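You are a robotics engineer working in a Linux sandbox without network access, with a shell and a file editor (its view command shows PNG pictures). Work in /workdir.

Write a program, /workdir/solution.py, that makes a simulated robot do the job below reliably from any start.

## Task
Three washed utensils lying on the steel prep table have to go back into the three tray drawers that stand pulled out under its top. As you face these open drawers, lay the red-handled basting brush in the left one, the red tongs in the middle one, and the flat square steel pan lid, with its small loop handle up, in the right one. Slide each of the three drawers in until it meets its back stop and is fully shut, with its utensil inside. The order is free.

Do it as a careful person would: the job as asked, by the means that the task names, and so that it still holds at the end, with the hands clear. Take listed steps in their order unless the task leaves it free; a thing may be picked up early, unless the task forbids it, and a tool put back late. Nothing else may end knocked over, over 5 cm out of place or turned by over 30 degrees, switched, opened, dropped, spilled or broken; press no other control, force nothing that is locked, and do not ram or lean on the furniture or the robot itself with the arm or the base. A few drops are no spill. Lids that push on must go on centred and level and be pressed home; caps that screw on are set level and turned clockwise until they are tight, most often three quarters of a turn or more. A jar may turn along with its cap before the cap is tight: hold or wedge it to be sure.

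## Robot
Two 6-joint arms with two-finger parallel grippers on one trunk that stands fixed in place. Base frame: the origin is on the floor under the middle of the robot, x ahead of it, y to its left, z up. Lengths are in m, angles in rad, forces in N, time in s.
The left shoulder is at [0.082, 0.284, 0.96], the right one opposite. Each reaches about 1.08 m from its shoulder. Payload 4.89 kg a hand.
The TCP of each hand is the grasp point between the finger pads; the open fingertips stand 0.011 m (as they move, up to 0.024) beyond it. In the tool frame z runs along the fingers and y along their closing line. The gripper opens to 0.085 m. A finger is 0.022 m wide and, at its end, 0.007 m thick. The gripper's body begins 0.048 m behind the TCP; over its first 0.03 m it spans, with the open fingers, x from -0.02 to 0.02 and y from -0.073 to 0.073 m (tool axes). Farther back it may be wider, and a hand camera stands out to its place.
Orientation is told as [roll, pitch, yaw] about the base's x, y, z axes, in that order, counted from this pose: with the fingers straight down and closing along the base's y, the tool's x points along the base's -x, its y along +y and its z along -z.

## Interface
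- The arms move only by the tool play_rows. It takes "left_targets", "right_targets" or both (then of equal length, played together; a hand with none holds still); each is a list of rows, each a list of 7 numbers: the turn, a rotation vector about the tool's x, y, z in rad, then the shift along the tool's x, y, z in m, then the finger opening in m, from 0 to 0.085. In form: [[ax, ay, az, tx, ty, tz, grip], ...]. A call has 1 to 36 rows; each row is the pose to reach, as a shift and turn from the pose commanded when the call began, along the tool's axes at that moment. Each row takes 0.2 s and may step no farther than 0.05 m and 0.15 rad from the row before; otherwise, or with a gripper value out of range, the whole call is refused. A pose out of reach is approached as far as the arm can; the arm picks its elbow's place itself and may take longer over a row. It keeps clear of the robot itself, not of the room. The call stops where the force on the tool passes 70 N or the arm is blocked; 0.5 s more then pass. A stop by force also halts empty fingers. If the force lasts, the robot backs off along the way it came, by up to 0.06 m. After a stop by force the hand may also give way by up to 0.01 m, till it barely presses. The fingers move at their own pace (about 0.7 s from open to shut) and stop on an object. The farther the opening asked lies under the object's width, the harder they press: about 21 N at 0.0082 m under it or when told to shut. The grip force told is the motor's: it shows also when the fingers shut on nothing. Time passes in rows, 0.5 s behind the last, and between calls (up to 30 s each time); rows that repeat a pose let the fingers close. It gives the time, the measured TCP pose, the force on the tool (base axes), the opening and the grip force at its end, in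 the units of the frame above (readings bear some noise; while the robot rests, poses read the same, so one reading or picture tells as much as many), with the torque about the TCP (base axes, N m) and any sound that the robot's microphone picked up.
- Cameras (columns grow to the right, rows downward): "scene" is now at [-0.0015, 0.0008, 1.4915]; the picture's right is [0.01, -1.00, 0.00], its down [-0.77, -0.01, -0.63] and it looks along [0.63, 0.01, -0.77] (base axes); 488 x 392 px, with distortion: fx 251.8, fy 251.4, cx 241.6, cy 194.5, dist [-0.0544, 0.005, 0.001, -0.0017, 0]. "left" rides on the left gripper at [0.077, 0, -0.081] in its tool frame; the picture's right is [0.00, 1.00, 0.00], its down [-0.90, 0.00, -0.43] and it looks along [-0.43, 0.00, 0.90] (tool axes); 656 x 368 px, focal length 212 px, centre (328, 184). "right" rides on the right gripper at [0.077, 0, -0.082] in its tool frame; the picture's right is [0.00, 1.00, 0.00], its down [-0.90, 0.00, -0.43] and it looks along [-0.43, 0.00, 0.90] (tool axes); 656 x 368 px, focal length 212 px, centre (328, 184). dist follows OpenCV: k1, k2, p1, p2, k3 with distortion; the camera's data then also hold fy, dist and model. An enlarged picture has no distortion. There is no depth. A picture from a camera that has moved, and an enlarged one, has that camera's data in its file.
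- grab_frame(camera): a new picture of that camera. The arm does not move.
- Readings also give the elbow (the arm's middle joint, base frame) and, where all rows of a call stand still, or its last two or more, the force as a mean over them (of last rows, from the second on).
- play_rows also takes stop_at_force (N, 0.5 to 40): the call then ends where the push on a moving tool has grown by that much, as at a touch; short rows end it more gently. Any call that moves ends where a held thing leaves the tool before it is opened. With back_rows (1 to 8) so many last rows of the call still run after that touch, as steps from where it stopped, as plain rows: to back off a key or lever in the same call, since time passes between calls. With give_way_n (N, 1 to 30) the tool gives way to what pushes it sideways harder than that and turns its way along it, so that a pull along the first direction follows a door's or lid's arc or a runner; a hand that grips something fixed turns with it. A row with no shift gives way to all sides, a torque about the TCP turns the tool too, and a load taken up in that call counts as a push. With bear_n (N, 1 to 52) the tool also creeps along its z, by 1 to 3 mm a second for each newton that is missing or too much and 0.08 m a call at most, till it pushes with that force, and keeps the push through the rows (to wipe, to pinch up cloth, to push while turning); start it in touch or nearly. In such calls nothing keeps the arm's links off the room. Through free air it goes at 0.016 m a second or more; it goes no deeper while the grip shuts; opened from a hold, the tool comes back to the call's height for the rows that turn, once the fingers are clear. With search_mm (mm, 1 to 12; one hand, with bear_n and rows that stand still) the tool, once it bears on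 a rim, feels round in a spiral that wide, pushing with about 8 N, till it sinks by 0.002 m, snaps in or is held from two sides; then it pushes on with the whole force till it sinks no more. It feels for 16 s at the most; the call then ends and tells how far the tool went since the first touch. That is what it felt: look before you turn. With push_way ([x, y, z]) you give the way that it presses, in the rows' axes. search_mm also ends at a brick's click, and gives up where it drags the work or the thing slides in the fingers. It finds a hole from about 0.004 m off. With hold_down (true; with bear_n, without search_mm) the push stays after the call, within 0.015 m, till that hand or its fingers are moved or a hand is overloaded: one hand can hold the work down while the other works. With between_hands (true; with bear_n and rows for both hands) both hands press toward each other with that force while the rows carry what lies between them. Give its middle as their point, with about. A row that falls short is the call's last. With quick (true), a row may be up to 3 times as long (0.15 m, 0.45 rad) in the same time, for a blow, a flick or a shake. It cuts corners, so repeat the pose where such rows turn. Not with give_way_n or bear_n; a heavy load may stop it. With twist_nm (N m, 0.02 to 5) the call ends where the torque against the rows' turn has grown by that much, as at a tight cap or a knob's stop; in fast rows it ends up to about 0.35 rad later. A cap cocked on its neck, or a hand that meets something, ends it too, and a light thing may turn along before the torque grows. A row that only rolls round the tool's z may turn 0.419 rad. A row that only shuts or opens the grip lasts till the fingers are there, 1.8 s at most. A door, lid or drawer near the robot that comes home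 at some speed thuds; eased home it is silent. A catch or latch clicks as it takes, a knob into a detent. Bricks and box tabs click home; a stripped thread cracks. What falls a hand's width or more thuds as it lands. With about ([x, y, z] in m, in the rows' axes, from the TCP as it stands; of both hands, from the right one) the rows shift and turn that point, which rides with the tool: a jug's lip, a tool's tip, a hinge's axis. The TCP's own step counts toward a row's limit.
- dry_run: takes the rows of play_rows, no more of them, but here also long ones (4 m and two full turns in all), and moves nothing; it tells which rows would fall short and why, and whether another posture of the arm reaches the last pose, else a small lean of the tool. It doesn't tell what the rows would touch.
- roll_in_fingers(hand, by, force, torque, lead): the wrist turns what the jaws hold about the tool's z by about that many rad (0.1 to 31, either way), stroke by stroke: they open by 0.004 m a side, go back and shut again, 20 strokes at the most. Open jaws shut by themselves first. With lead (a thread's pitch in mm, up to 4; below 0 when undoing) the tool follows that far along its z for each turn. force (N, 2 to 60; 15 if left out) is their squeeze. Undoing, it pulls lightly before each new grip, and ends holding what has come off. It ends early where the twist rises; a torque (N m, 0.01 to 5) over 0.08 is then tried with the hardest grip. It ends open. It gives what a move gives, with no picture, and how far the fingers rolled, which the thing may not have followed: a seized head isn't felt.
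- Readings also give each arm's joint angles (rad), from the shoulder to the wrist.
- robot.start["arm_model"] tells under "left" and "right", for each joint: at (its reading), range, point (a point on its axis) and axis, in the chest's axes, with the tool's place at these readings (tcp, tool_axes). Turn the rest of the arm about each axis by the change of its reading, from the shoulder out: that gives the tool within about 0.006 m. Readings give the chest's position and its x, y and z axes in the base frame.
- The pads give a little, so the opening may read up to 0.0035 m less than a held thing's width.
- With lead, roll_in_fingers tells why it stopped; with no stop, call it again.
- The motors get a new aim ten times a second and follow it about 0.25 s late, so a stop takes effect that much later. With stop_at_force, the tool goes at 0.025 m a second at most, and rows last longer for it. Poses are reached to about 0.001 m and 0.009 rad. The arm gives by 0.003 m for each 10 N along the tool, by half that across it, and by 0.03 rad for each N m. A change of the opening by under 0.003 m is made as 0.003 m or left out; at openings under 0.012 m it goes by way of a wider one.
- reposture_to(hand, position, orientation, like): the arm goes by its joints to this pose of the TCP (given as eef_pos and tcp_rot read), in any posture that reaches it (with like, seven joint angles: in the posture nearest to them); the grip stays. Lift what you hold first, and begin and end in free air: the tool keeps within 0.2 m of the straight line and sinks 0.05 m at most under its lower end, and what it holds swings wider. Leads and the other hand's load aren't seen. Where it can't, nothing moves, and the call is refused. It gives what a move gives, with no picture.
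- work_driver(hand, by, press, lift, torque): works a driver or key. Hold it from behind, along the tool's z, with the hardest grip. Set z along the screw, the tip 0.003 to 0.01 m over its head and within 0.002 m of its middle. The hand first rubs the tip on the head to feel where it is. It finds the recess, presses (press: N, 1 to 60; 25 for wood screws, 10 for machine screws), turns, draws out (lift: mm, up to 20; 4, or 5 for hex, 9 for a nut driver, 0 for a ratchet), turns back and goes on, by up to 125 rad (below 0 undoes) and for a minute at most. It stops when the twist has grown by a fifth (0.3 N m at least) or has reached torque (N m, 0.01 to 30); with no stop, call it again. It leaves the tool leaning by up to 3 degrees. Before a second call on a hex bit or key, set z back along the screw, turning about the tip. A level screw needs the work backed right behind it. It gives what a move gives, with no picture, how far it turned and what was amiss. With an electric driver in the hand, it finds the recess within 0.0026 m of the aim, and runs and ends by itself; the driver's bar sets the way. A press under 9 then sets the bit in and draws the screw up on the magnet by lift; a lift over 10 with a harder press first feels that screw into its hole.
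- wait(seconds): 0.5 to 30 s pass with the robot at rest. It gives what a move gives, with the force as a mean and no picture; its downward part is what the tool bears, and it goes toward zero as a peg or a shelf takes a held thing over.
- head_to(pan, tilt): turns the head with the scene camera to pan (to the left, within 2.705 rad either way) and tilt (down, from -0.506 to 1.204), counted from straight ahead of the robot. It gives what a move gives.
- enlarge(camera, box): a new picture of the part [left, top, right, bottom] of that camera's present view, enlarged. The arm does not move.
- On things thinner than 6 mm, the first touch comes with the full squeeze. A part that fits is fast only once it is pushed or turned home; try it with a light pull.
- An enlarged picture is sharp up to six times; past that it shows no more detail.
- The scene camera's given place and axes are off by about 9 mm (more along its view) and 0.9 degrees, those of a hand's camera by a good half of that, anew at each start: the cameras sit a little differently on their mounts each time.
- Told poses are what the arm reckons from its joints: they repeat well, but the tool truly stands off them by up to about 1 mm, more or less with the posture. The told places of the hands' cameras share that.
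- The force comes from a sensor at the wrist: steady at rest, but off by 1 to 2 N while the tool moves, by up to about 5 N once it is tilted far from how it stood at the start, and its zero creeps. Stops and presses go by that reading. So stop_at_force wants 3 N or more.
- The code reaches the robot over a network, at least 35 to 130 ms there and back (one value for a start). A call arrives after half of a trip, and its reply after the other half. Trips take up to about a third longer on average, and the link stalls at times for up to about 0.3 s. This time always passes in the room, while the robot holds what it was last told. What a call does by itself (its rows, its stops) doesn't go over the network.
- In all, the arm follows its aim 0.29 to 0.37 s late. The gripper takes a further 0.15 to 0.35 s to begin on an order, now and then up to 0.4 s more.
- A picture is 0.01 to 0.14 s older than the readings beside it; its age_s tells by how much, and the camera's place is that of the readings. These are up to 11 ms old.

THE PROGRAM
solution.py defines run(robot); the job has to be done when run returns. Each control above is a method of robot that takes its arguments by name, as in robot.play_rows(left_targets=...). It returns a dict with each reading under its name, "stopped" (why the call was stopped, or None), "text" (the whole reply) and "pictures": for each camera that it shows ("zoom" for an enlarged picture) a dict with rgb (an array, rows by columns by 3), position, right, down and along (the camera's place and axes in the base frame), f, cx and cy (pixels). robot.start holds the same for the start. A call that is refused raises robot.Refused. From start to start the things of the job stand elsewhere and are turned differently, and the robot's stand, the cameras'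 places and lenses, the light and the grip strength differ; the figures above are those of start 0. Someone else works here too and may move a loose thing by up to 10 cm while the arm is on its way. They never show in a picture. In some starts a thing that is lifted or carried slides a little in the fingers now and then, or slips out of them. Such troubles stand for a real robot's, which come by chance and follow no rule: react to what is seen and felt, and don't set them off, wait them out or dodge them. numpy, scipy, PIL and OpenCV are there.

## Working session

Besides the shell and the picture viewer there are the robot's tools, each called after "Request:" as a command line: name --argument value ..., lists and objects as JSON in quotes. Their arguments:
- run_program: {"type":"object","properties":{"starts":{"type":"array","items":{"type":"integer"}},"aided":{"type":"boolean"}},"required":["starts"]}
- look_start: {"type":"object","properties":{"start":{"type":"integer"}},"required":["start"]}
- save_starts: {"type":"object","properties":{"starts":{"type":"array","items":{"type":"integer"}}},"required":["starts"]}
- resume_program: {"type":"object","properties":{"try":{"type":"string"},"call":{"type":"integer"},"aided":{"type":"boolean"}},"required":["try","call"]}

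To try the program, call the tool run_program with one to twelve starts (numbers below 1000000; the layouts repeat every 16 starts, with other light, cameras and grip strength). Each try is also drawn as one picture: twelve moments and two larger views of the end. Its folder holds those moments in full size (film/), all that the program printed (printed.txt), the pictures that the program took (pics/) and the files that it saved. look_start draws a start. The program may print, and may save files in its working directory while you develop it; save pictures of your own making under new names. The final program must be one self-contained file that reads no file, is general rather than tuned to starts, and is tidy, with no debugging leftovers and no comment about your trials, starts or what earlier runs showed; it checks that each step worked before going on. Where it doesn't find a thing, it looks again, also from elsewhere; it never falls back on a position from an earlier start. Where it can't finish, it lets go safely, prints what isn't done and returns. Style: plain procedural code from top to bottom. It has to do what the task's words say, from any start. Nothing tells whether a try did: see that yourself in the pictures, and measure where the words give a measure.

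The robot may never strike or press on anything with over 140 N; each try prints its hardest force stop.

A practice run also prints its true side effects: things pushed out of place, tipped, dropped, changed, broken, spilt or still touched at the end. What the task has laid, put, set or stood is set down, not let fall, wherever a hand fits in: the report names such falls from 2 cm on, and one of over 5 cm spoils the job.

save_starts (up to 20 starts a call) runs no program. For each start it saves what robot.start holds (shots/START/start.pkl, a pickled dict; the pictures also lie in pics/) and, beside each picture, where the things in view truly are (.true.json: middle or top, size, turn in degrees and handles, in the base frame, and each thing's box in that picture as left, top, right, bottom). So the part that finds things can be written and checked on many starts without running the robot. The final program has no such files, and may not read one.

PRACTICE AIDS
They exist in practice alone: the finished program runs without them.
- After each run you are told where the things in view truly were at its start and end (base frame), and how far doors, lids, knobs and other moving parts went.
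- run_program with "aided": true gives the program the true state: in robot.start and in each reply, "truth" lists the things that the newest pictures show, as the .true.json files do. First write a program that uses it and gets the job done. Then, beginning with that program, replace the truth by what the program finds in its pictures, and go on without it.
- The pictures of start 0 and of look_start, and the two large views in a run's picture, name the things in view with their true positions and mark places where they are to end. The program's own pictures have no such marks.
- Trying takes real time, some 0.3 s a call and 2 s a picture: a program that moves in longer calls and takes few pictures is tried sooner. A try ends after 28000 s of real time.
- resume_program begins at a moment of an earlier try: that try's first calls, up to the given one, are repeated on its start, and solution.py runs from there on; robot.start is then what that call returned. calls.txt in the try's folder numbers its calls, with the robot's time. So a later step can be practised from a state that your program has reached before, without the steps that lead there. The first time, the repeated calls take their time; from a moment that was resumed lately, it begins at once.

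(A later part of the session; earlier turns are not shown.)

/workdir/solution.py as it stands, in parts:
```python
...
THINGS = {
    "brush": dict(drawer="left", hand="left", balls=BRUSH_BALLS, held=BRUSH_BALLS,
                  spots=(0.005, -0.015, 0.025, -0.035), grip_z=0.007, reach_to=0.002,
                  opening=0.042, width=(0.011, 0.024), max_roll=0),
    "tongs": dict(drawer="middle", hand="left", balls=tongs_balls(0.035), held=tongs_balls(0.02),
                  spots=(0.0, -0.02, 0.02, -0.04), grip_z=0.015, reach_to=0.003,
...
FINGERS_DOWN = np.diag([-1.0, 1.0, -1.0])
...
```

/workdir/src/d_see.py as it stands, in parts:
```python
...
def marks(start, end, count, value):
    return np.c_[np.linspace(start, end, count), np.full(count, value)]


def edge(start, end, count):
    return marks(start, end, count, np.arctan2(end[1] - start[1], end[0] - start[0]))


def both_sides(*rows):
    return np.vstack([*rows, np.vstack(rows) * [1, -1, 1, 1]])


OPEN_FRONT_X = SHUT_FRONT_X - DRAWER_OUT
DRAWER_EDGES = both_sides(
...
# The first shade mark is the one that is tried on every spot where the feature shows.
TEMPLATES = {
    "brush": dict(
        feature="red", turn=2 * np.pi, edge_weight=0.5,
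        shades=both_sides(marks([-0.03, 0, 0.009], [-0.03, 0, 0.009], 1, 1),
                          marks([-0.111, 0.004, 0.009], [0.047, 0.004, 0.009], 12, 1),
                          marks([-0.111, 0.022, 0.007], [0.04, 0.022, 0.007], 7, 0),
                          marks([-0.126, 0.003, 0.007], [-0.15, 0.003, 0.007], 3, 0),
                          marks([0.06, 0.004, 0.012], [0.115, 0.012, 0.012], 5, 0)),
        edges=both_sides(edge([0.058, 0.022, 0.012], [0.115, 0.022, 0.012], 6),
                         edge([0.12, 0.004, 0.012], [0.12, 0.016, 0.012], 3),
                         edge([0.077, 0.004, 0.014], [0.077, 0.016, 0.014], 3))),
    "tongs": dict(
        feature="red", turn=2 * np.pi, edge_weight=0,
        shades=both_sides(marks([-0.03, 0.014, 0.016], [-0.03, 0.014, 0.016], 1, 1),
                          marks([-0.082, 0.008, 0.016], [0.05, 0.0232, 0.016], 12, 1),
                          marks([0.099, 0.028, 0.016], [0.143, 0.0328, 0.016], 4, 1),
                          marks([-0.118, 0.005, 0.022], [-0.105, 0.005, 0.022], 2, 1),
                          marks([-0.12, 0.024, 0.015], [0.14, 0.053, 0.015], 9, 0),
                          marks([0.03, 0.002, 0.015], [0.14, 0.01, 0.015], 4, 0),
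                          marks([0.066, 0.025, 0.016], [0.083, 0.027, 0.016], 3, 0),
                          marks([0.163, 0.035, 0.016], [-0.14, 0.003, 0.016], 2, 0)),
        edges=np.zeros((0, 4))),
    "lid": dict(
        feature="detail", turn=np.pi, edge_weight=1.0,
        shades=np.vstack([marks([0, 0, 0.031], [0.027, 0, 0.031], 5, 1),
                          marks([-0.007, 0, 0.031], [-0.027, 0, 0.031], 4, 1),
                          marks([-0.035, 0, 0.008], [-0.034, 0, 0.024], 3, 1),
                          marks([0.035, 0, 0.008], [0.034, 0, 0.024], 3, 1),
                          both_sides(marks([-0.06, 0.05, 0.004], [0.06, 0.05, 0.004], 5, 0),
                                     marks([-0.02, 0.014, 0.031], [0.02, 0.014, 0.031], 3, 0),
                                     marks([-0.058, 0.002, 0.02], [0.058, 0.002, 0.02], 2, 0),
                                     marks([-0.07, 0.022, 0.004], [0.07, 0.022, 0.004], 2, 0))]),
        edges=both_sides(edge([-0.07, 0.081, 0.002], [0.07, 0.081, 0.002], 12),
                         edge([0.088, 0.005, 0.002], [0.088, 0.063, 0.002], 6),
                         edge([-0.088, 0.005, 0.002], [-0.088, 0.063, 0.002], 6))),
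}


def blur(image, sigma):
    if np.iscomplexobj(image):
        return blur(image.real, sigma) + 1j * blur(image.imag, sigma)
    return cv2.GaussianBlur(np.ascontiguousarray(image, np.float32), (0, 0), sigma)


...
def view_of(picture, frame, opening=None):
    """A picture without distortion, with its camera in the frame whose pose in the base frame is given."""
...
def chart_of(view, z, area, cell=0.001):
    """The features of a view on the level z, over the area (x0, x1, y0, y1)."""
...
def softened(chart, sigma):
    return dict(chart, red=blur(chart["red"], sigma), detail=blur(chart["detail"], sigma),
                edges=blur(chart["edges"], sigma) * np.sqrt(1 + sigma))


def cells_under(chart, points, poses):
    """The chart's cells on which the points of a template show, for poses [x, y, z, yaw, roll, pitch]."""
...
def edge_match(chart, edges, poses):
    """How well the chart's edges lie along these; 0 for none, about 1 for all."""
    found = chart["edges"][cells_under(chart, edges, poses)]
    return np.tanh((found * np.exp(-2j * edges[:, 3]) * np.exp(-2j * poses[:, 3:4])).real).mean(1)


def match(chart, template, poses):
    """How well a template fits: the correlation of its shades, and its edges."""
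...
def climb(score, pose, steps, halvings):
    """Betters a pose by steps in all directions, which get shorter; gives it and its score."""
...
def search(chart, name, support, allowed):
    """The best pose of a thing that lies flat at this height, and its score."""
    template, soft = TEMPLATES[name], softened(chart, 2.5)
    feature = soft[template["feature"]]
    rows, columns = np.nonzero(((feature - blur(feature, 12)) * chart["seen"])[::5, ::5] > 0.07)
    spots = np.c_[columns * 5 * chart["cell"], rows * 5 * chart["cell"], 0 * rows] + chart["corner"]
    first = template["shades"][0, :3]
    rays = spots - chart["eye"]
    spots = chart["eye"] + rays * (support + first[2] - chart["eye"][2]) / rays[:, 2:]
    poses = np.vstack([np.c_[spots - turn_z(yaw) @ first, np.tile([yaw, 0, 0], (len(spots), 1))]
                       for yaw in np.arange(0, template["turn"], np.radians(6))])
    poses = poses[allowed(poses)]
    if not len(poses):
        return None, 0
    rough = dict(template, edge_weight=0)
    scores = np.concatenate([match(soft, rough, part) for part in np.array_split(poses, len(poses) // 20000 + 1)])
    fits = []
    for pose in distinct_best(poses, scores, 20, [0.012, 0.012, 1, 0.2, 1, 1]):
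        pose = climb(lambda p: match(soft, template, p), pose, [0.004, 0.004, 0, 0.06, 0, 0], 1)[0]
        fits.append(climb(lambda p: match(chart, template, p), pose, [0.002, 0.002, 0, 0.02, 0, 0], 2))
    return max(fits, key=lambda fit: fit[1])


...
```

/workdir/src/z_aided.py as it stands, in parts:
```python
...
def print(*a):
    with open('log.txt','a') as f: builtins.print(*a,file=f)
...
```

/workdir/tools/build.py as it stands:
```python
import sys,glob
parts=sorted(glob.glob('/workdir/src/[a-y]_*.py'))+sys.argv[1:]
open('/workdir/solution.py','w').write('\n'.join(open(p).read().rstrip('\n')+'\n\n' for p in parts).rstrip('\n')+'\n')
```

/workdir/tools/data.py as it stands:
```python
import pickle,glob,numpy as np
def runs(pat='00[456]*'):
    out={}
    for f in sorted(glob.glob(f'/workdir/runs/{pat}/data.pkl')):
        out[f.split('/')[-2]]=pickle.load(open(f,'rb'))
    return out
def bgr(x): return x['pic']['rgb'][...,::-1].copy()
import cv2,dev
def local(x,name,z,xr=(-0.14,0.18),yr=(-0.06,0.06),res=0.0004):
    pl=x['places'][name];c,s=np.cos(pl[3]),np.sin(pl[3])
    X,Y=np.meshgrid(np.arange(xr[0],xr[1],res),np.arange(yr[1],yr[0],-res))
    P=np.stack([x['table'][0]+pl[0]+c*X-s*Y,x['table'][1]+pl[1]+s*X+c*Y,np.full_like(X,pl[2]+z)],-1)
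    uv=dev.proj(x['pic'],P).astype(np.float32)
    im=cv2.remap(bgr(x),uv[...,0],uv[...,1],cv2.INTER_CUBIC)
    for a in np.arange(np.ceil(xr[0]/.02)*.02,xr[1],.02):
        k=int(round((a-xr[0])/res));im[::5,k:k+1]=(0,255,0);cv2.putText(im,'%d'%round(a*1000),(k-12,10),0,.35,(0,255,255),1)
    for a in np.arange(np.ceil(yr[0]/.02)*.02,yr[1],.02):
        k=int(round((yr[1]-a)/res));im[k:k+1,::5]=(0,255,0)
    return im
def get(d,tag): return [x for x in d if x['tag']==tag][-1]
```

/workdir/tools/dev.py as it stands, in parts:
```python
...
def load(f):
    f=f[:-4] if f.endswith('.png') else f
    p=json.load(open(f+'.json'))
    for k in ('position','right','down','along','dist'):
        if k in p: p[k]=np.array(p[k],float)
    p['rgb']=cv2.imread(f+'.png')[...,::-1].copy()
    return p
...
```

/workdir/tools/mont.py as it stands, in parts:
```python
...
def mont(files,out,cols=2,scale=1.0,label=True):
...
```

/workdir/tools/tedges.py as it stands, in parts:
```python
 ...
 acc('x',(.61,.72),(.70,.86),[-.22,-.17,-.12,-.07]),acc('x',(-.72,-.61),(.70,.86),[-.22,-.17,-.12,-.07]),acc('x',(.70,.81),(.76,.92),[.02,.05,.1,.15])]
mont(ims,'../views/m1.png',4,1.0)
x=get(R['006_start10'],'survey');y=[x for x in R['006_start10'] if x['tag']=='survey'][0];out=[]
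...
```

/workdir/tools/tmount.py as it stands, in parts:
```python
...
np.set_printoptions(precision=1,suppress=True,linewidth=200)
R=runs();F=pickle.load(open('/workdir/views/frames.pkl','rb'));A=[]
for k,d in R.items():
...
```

```bash
cd /workdir; python3 - <<'E'
s=open('src/d_see.py').read()
a=s.index('TEMPLATES = {');b=s.index('def blur(')
s=s[:a]+'''TEMPLATES = {
    "brush": dict(
        feature="red", turn=2 * np.pi, edge_weight=0.5, least=0.95,
        shades=both_sides(marks([-0.03, 0.004, 0.009], [-0.1, 0.004, 0.009], 5, 1),
                          marks([-0.015, 0.004, 0.009], [0.037, 0.004, 0.009], 4, 1),
                          marks([-0.113, 0.003, 0.009], [-0.108, 0.003, 0.009], 2, 1),
                          marks([0.045, 0.003, 0.009], [0.05, 0.003, 0.009], 2, 1),
                          marks([-0.111, 0.021, 0.007], [0.04, 0.021, 0.007], 7, 0),
                          marks([-0.12, 0.003, 0.009], [-0.135, 0.003, 0.009], 3, 0),
                          marks([0.057, 0.003, 0.012], [0.063, 0.003, 0.012], 2, 0),
                          marks([0.08, 0.004, 0.012], [0.115, 0.012, 0.012], 3, 0)),
        edges=both_sides(edge([0.058, 0.022, 0.012], [0.115, 0.022, 0.012], 6),
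                         edge([0.12, 0.004, 0.012], [0.12, 0.016, 0.012], 3),
                         edge([0.077, 0.004, 0.014], [0.077, 0.016, 0.014], 3))),
    "tongs": dict(
        feature="red", turn=2 * np.pi, edge_weight=0, least=0.62,
        shades=both_sides(tongs_marks([-0.03, -0.083, -0.078, -0.062, -0.046, -0.012, 0.006, 0.025, 0.045, 0.051,
                                       0.099, 0.105, 0.122, 0.14, 0.146], 0, 1),
                          tongs_marks([-0.092, 0.061, 0.074, 0.088, 0.157, 0.166], 0, 0),
                          tongs_marks(np.linspace(-0.12, 0.14, 8), 0.02, 0),
                          tongs_marks(np.linspace(0.03, 0.14, 4), -0.021, 0),
                          marks([-0.118, 0.005, 0.02], [-0.105, 0.005, 0.024], 2, 1),
                          marks([-0.132, 0.003, 0.016], [-0.132, 0.003, 0.016], 1, 0)),
        edges=np.zeros((0, 4))),
    "lid": dict(
        feature="detail", turn=np.pi, edge_weight=1.0, least=1.0,
        shades=np.vstack([marks([0, 0, 0.031], [0.027, 0, 0.031], 5, 1),
                          marks([-0.007, 0, 0.031], [-0.027, 0, 0.031], 4, 1),
                          marks([-0.035, 0, 0.008], [-0.034, 0, 0.024], 3, 1),
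                          marks([0.035, 0, 0.008], [0.034, 0, 0.024], 3, 1),
                          marks([-0.048, 0, 0.022], [-0.072, 0, 0.022], 4, 0),
                          marks([0.048, 0, 0.022], [0.072, 0, 0.022], 4, 0),
                          both_sides(marks([-0.06, 0.05, 0.004], [0.06, 0.05, 0.004], 5, 0),
                                     marks([-0.02, 0.014, 0.031], [0.02, 0.014, 0.031], 3, 0),
                                     marks([-0.065, 0.022, 0.004], [0.065, 0.022, 0.004], 2, 0))]),
        edges=both_sides(edge([-0.07, 0.081, 0.002], [0.07, 0.081, 0.002], 12),
                         edge([0.088, 0.005, 0.002], [0.088, 0.063, 0.002], 6),
                         edge([-0.088, 0.005, 0.002], [-0.088, 0.063, 0.002], 6))),
}


'''+s[b:]
s=s.replace('''OPEN_FRONT_X = SHUT''','''def tongs_marks(places, aside, value):
    return np.array([[x, 0.0173 + 0.113 * x + aside, 0.016, value] for x in places])


OPEN_FRONT_X = SHUT''')
open('src/d_see.py','w').write(s)
E
python3 tools/build.py; cd tools; cat > tdbg.py <<'E'
import sys,time;sys.path.insert(0,'/workdir')
from data import *;from mont import mont
from solution import *
np.set_printoptions(precision=3,suppress=True,linewidth=200)
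F=pickle.load(open('/workdir/views/frames.pkl','rb'));ims=[]
for a in sys.argv[1:]:
    k,t,n=a.split(':');x=get(runs(k)[k],t);head=x['cam']=='scene'
    v=view_of(x['pic'],F[k][0] if head else np.r_[x['table'][:2],0,0,0,0],None if head else x['grip'])
    tr=x['places'][n];ch=chart_of(v,tr[2]+0.015,(tr[0]-.17,tr[0]+.17,tr[1]-.17,tr[1]+.17));T=TEMPLATES[n]
    p,q=climb(lambda p:match(softened(ch,2.5),T,p),np.r_[tr,0,0],[.004,.004,0,.05,0,0],1)
    p,q=climb(lambda p:match(ch,T,p),p,[.002,.002,0,.02,0,0],1)
    print(a,p[:4]-tr,q,'rough',match(softened(ch,2.5),dict(T,edge_weight=0),p[None]),'edge',edge_match(ch,T['edges'],p[None]) if len(T['edges']) else '',search(ch,n,tr[2],lambda p:p[:,0]>-1))
    im=np.repeat((ch[T['feature']]*200+30*ch['seen']).astype(np.uint8)[...,None],3,2);im=cv2.resize(im,None,fx=2,fy=2)
    for r,c,w in zip(*[a[0] for a in cells_under(ch,T['shades'],p[None])],T['shades'][:,3]): cv2.circle(im,(2*int(c),2*int(r)),2,(0,255,0) if w else (0,0,255),-1)
    ims.append(im)
mont(ims,'../views/m1.png',3,0.9)
E
python3 tdbg.py 005_start15:zoomR:lid 006_start3:zoomL:tongs 006_start12:near_lid:lid 005_start2:near_tongs:tongs 006_start9:near_brush:brush 006_start12:zoomL:tongs
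```

```text
005_start15:zoomR:lid [-0.01   0.007  0.     0.005] 1.2936787057126036 rough [0.687] edge [0.606] (array([ 0.114, -0.508,  0.88 ,  1.088,  0.   ,  0.   ]), np.float64(1.3007965286151344))
006_start3:zoomL:tongs [-0.004 -0.004  0.     0.025] 0.675498277542633 rough [0.619] edge  (array([0.165, 0.649, 0.88 , 3.895, 0.   , 0.   ]), np.float64(0.6764694541571264))
006_start12:near_lid:lid [-0.001  0.     0.     0.025] 1.3377226468030277 rough [0.875] edge [0.456] (array([ 0.119, -0.403,  0.88 ,  1.461,  0.   ,  0.   ]), np.float64(1.3471395101089818))
005_start2:near_tongs:tongs [-0.006 -0.001  0.    -0.01 ] 0.7793341889609641 rough [0.761] edge  (array([0.177, 0.55 , 0.88 , 3.426, 0.   , 0.   ]), np.float64(0.7837984883424136))
006_start9:near_brush:brush [-0.005  0.001  0.     0.02 ] 1.1022011572304238 rough [0.855] edge [0.483] (array([0.097, 0.408, 0.88 , 2.778, 0.   , 0.   ]), np.float64(1.1016501564578411))
006_start12:zoomL:tongs [0.003 0.    0.    0.   ] 0.792496962074033 rough [0.781] edge  (array([0.194, 0.565, 0.88 , 3.65 , 0.   , 0.   ]), np.float64(0.7913183095560327))
```

View /workdir/views/m1.png

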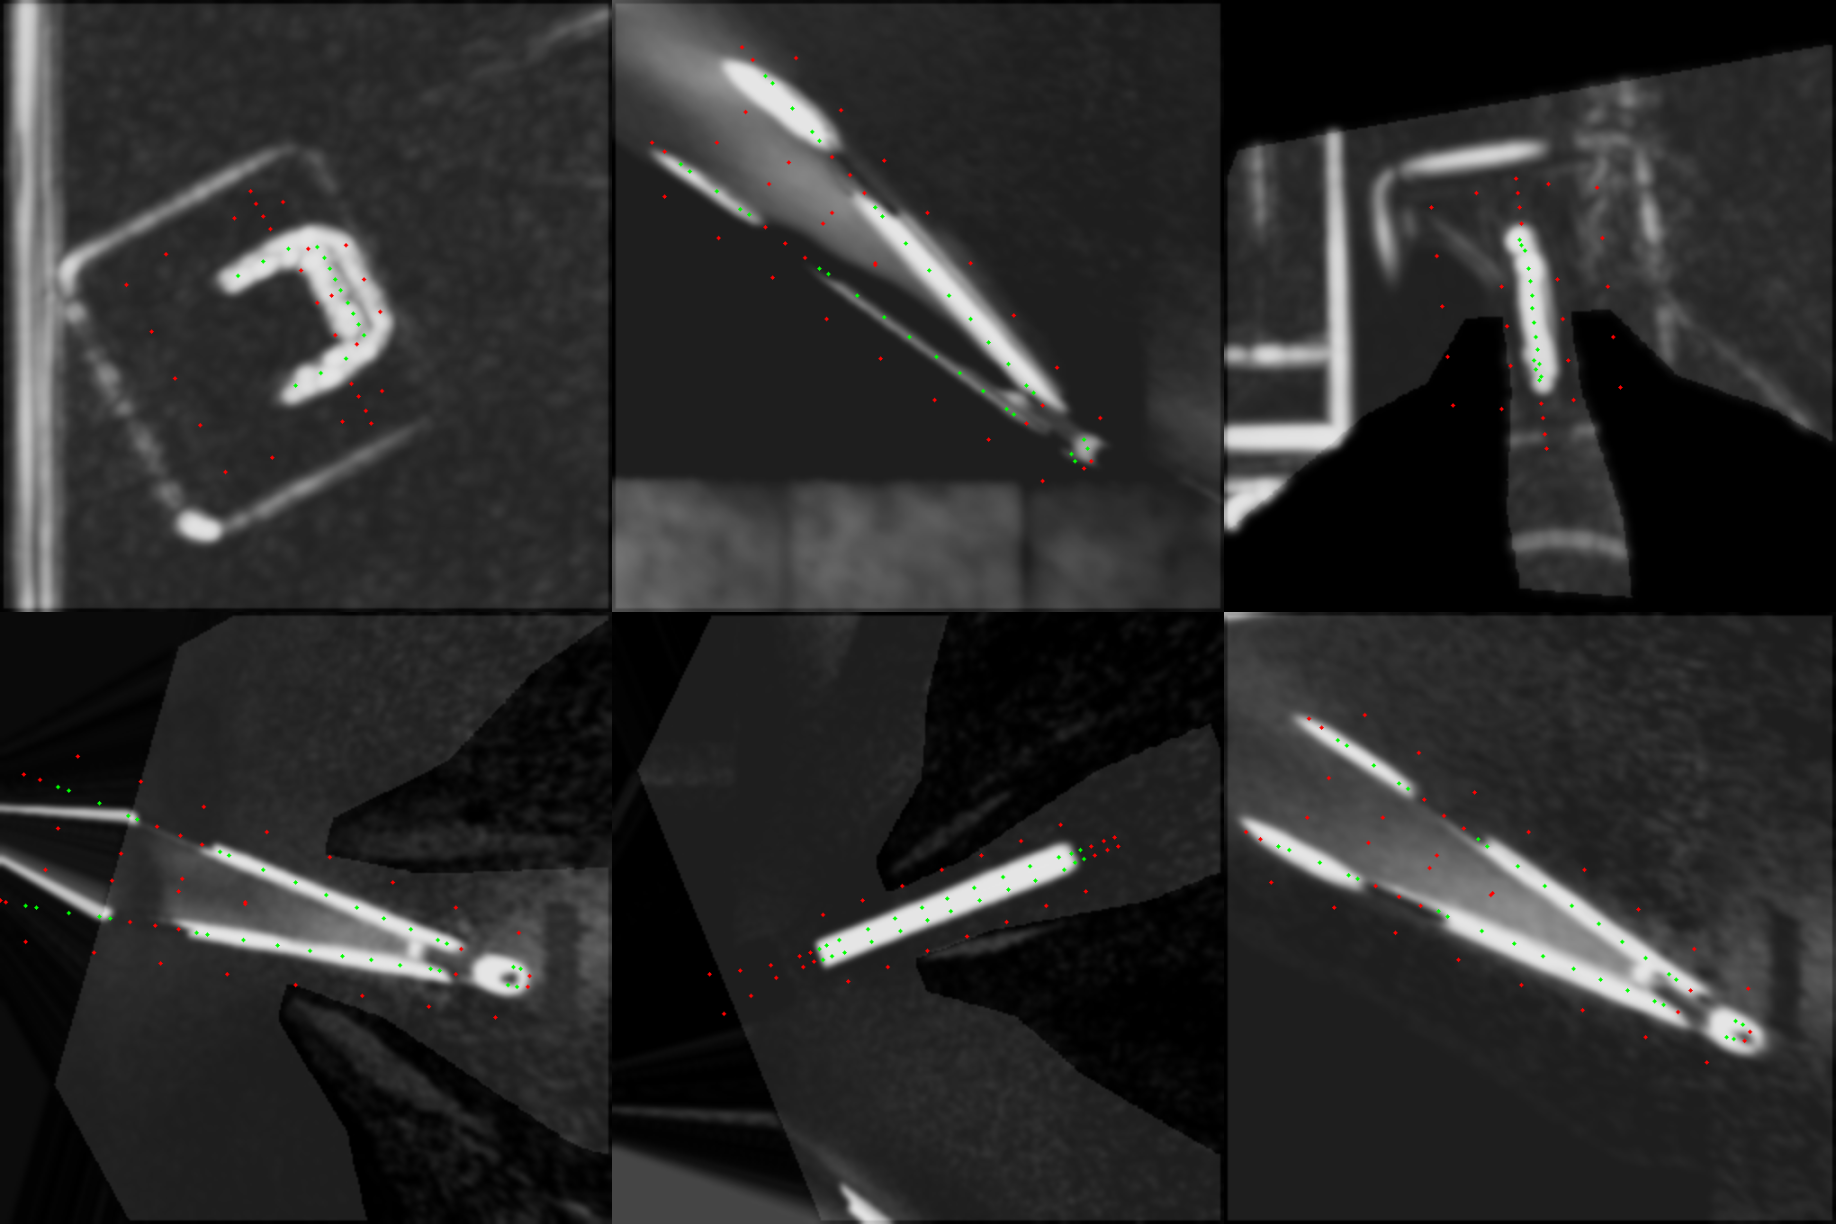

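```bash
cd /workdir; python3 - <<'E'
s=open('src/d_see.py').read()
s=s.replace("marks([-0.02, 0.014, 0.031], [0.02, 0.014, 0.031], 3, 0)","marks([-0.016, 0.022, 0.031], [0.016, 0.022, 0.031], 3, 0)")
s=s.replace("0.099, 0.105, 0.122, 0.14, 0.146]","0.099, 0.105, 0.122, 0.14, 0.149]").replace("0.088, 0.157, 0.166]","0.088, 0.163, 0.172]")
s=s.replace('''    return max(fits, key=lambda fit: fit[1])
''','''    pose, score = max(fits, key=lambda fit: fit[1])
    return climb(lambda p: match(chart, template, p) - 150 * (p[:, 2] - support) ** 2,
                 pose, [0.002, 0.002, 0.003, 0.01, 0, 0], 1)
''',1)
open('src/d_see.py','w').write(s)
E
python3 tools/build.py; cd tools; python3 tsee.py | grep -v "false.*check_lid"; python3 - <<'E'
import sys;sys.path.insert(0,'/workdir')
from data import *
from solution import *
np.set_printoptions(precision=0,suppress=True)
N={'brush':'basting brush','tongs':'tongs','lid':'sixth-size pan lid'}
for k,d in runs().items():
    o='%-12s'%k
    for n in THINGS:
        r=[]
        for t in('lift','over','above'):
            x=get(d,t+'_'+n);h=x['cam'];T=[q for q in x['truth'] if q['name']==N[n]]
            if not T: continue
            A=Rotation.from_euler('xyz',x['reading'][h+'_tcp_rot']).as_matrix()@FINGERS_DOWN
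            c=T[0]['handles'][0] if n=='tongs' else T[0]['centre']
            r.append((np.array(c)-x['reading'][h+'_eef_pos'])@A*1000)
        o+=' | %s %s'%(n,np.abs(np.array(r)-r[0]).max(0))
    print(o)
E
```

```text
brush zoom 15/16 q [0.97 1.02 1.11] mean [-3.85 -0.39 -0.12] sd [3.04 4.6  1.58] max [10.1   9.65  3.89]
   MISS 005_start7 zoomL 1.02 [ -75.35    8.79 -179.42] [0.22 0.38 0.88 6.22 0.   0.  ]
brush pre 19/20 q [1.19 1.2  1.34] mean [-2.03  0.88 -0.2 ] sd [5.58 3.21 0.9 ] max [13.49  6.06  2.02]
   MISS 005_start4 pre_brush 0.00 None None
brush near 16/19 q [1.14 1.15 1.21] mean [-1.35  1.28 -0.13] sd [6.45 2.85 0.89] max [18.08  7.92  2.7 ]
   MISS 005_start4 near_brush 0.00 None None
   MISS 005_start7 near_brush 0.82 [ -15.9  -146.64 -141.12] [0.17 0.6  0.88 0.57 0.   0.  ]
   MISS 006_start5 near_brush 0.84 [-47.13   6.22 177.55] [0.12 0.45 0.88 3.01 0.   0.  ]
brush check 16/16 q [1.24 1.31 1.37] mean [-2.71  1.4  -0.09] sd [4.61 3.64 0.43] max [13.29  6.59  1.16]
   false 005_start2 check_tongs 0.82 [  69.38 -419.85  -28.84] [-0.01 -0.    0.72  5.78]
   false 005_start14 near_tongs 0.81 None [0.17 0.64 0.88 4.29]
   false 005_start15 near_tongs 0.78 None [0.12 0.52 0.88 3.17]
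tongs zoom 15/16 q [0.7  0.7  0.82] mean [ 0.34 -2.27  0.05] sd [5.66 3.74 0.63] max [12.48  8.95  1.15]
   MISS 006_start10 zoomL 0.57 [-2.59 35.7  11.73] [0.14 0.61 0.88 3.03 0.   0.  ]
tongs pre 16/16 q [0.76 0.77 0.91] mean [ 1.45 -0.42  0.01] sd [6.42 3.87 0.63] max [12.07  7.13  1.29]
tongs near 16/16 q [0.66 0.72 0.8 ] mean [ 1.5  -0.36 -0.09] sd [6.25 3.75 0.84] max [13.7   6.79  1.71]
tongs check 16/16 q [0.85 0.86 0.9 ] mean [ 1.06 -0.02  0.07] sd [3.81 4.49 0.52] max [9.09 7.45 1.03]
   false 006_start1 zoomR 0.62 [  70.84 -784.93  -10.85] [ 0.21 -0.26  0.88  6.09]
   false 005_start7 zoomR 0.60 [-358.29 -785.2   -38.99] [ 0.24 -0.27  0.88  6.14]
   false 004_start0 zoomR 0.60 [ 101.67 -783.55   -5.44] [ 0.24 -0.26  0.88 -0.1 ]
   false 005_start4 zoomR 0.54 [ -81.59 -801.39  -23.71] [ 0.27 -0.25  0.88  6.18]
   false 005_start2 zoomR 0.54 [208.02 801.54 141.18] [ 0.2  -0.28  0.88  5.88]
   false 006_start10 zoomR 0.52 [-356.35  843.9  -172.58] [ 0.23 -0.27  0.88  6.1 ]
lid zoom 16/16 q [1.16 1.28 1.39] mean [-0.75 -0.63  0.09] sd [5.62 4.46 1.03] max [ 9.03 12.17  2.12]
lid pre 17/17 q [1.43 1.44 1.56] mean [ 0.13 -0.23 -0.05] sd [3.29 3.48 0.7 ] max [6.11 6.84 1.68]
lid near 17/17 q [1.08 1.16 1.31] mean [-0.14  0.1   0.3 ] sd [3.25 3.54 0.93] max [5.47 5.78 2.12]
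lid check 16/16 q [1.46 1.48 1.65] mean [0.91 1.18 0.07] sd [3.38 2.55 0.69] max [5.84 5.65 1.43]
   false 006_start1 check_brush 1.27 None [-0.    0.47  0.71  3.16]
   false 005_start14 check_tongs 1.23 None [-0.15 -0.12  0.72  0.  ]
   false 006_start10 check_brush 1.23 None [0.   0.47 0.71 0.01]
   false 006_start3 check_tongs 1.22 None [-0.15 -0.13  0.7  -0.01]
   false 006_start11 check_tongs 1.22 None [-0.15 -0.12  0.72 -0.04]
   false 005_start2 check_brush 1.21 None [-0.18  0.41  0.72  0.01]
time 0.49379759608088314
004_start0   | brush [1. 0. 0.] | tongs [1. 0. 1.] | lid [0. 0. 1.]
005_start14  | brush [1. 0. 2.] | tongs [0. 1. 1.] | lid [0. 0. 1.]
005_start15  | brush [2. 0. 3.] | tongs [3. 0. 4.] | lid [1. 0. 0.]
005_start2   | brush [0. 1. 0.] | tongs [2. 1. 1.] | lid [1. 0. 3.]
005_start4   | brush [0. 0. 0.] | tongs [0. 1. 0.] | lid [0. 1. 0.]
005_start7   | brush [1. 0. 1.] | tongs [3. 0. 0.] | lid [1. 1. 0.]
005_start8   | brush [1. 1. 3.] | tongs [3. 1. 5.] | lid [0. 0. 0.]
006_start1   | brush [1. 0. 0.] | tongs [0. 0. 0.] | lid [0. 1. 1.]
006_start10  | brush [1. 0. 0.] | tongs [2. 1. 1.] | lid [0. 1. 1.]
006_start11  | brush [0. 1. 0.] | tongs [0. 0. 1.] | lid [0. 1. 1.]
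006_start12  | brush [0. 0. 3.] | tongs [2. 1. 2.] | lid [0. 0. 0.]
006_start13  | brush [1. 0. 1.] | tongs [1. 0. 1.] | lid [0. 0. 1.]
006_start3   | brush [1. 0. 0.] | tongs [1. 0. 1.] | lid [1. 0. 1.]
006_start5   | brush [1. 0. 2.] | tongs [0. 1. 1.] | lid [1. 0. 0.]
006_start6   | brush [1. 0. 0.] | tongs [0. 0. 1.] | lid [1. 0. 0.]
006_start9   | brush [0. 1. 1.] | tongs [0. 0. 1.] | lid [0. 1. 0.]
```

```bash
cd /workdir/tools; python3 tdbg.py 005_start7:zoomL:brush 006_start10:zoomL:tongs 005_start7:near_brush:brush; python3 - <<'E'
import pickle,numpy as np
from data import *;from mont import mont
O=pickle.load(open('../views/see.pkl','rb'));R=runs()
for k in R:
    print('%-12s'%k,' '.join('%s:%5.1f'%(o[1][0]+o[2][0],o[5][0]*(1 if np.cos(o[6][3])>0 else -1)) for o in O if o[0]==k and o[3] and o[5] is not None and o[2]!='lid' and o[1][0]!='z'))
a=cv2.imread('../views/m1.png')
b=np.hstack([bgr(get(R['005_start7'],'zoomL')),bgr(get(R['006_start10'],'zoomL')),np.pad(bgr([x for x in R['006_start5'] if x['tag']=='near_brush'][0]),((0,24),(0,0),(0,0)))])
mont([a,b],'../views/m1.png',1,1.0)
E
```

```text
005_start7:zoomL:brush [ 0.005 -0.006  0.    -0.025] 1.0097282014584479 rough [0.811] edge [0.391] (array([0.15 , 0.392, 0.88 , 3.041, 0.   , 0.   ]), np.float64(1.0135707944740278))
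006_start10:zoomL:tongs [-0.003 -0.003  0.    -0.01 ] 0.8183673628993388 rough [0.809] edge  (array([0.146, 0.644, 0.881, 2.807, 0.   , 0.   ]), np.float64(0.8234518830684298))
005_start7:near_brush:brush [-0.001  0.004  0.     0.01 ] 1.2081559928922774 rough [0.897] edge [0.615] (array([0.13 , 0.463, 0.883, 3.052, 0.   , 0.   ]), np.float64(1.2490686508098754))
004_start0   pb: -8.3 nb: -3.7 cb: -4.1 pt: -4.7 nt: -5.5 ct: -1.6
005_start14  pb: -3.5 nb:  0.6 cb: -9.8 pt: -8.5 nt: -8.5 ct: -9.1
005_start15  pb: -0.3 nb:  0.1 cb:  0.7 pt: 12.1 nt: 13.7 ct:  3.2
005_start2   pb:-13.5 nb:-18.1 cb:-13.3 pt: -8.9 nt: -5.0 ct: -6.6
005_start4   pb: -5.1 nb: 10.6 cb: -1.5 pt: -0.6 nt: -4.8 ct:  2.1
005_start7   pb: -7.5 nb:-15.9 pb: -5.5 pb: -5.6 nb: -3.5 cb: -3.7 pt:  5.2 nt:  5.1 ct: -3.8
005_start8   pb:  2.2 nb:  2.0 cb:  1.0 pt:  5.4 nt:  3.4 ct:  3.3
006_start1   pb:  0.1 nb:  2.8 cb: -0.3 pt: -2.6 nt: -1.1 ct: -1.6
006_start10  pb: -0.4 nb: -0.3 cb: -0.9 pt:  6.4 nt:  5.5 ct: -2.9
006_start11  pb: -4.1 nb: -2.4 cb: -1.2 pt: -0.5 nt: -3.8 ct:  0.5
006_start12  pb:-10.2 nb: -9.8 cb: -7.4 pt: -7.0 nt: -5.1 ct: -3.1
006_start13  pb: -2.3 nb: -3.6 cb: -3.0 pt:  3.6 nt:  3.2 ct:  1.6
006_start3   pb: -7.9 nb: -6.0 cb: -7.0 pt: -7.3 nt: -7.2 ct: -4.9
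006_start5   pb:  0.8 nb: 47.1 pb: -0.4 nb:  8.0 cb:  0.2 pt: -3.1 nt: -6.7 ct: -2.1
006_start6   pb: -7.7 nb: -1.7 cb: -5.4 pt:  7.0 nt: -7.3 ct: -0.1
006_start9   pb: -2.9 nb: -1.2 cb: -2.4 pt:  9.8 nt:  7.2 ct: -5.4
```

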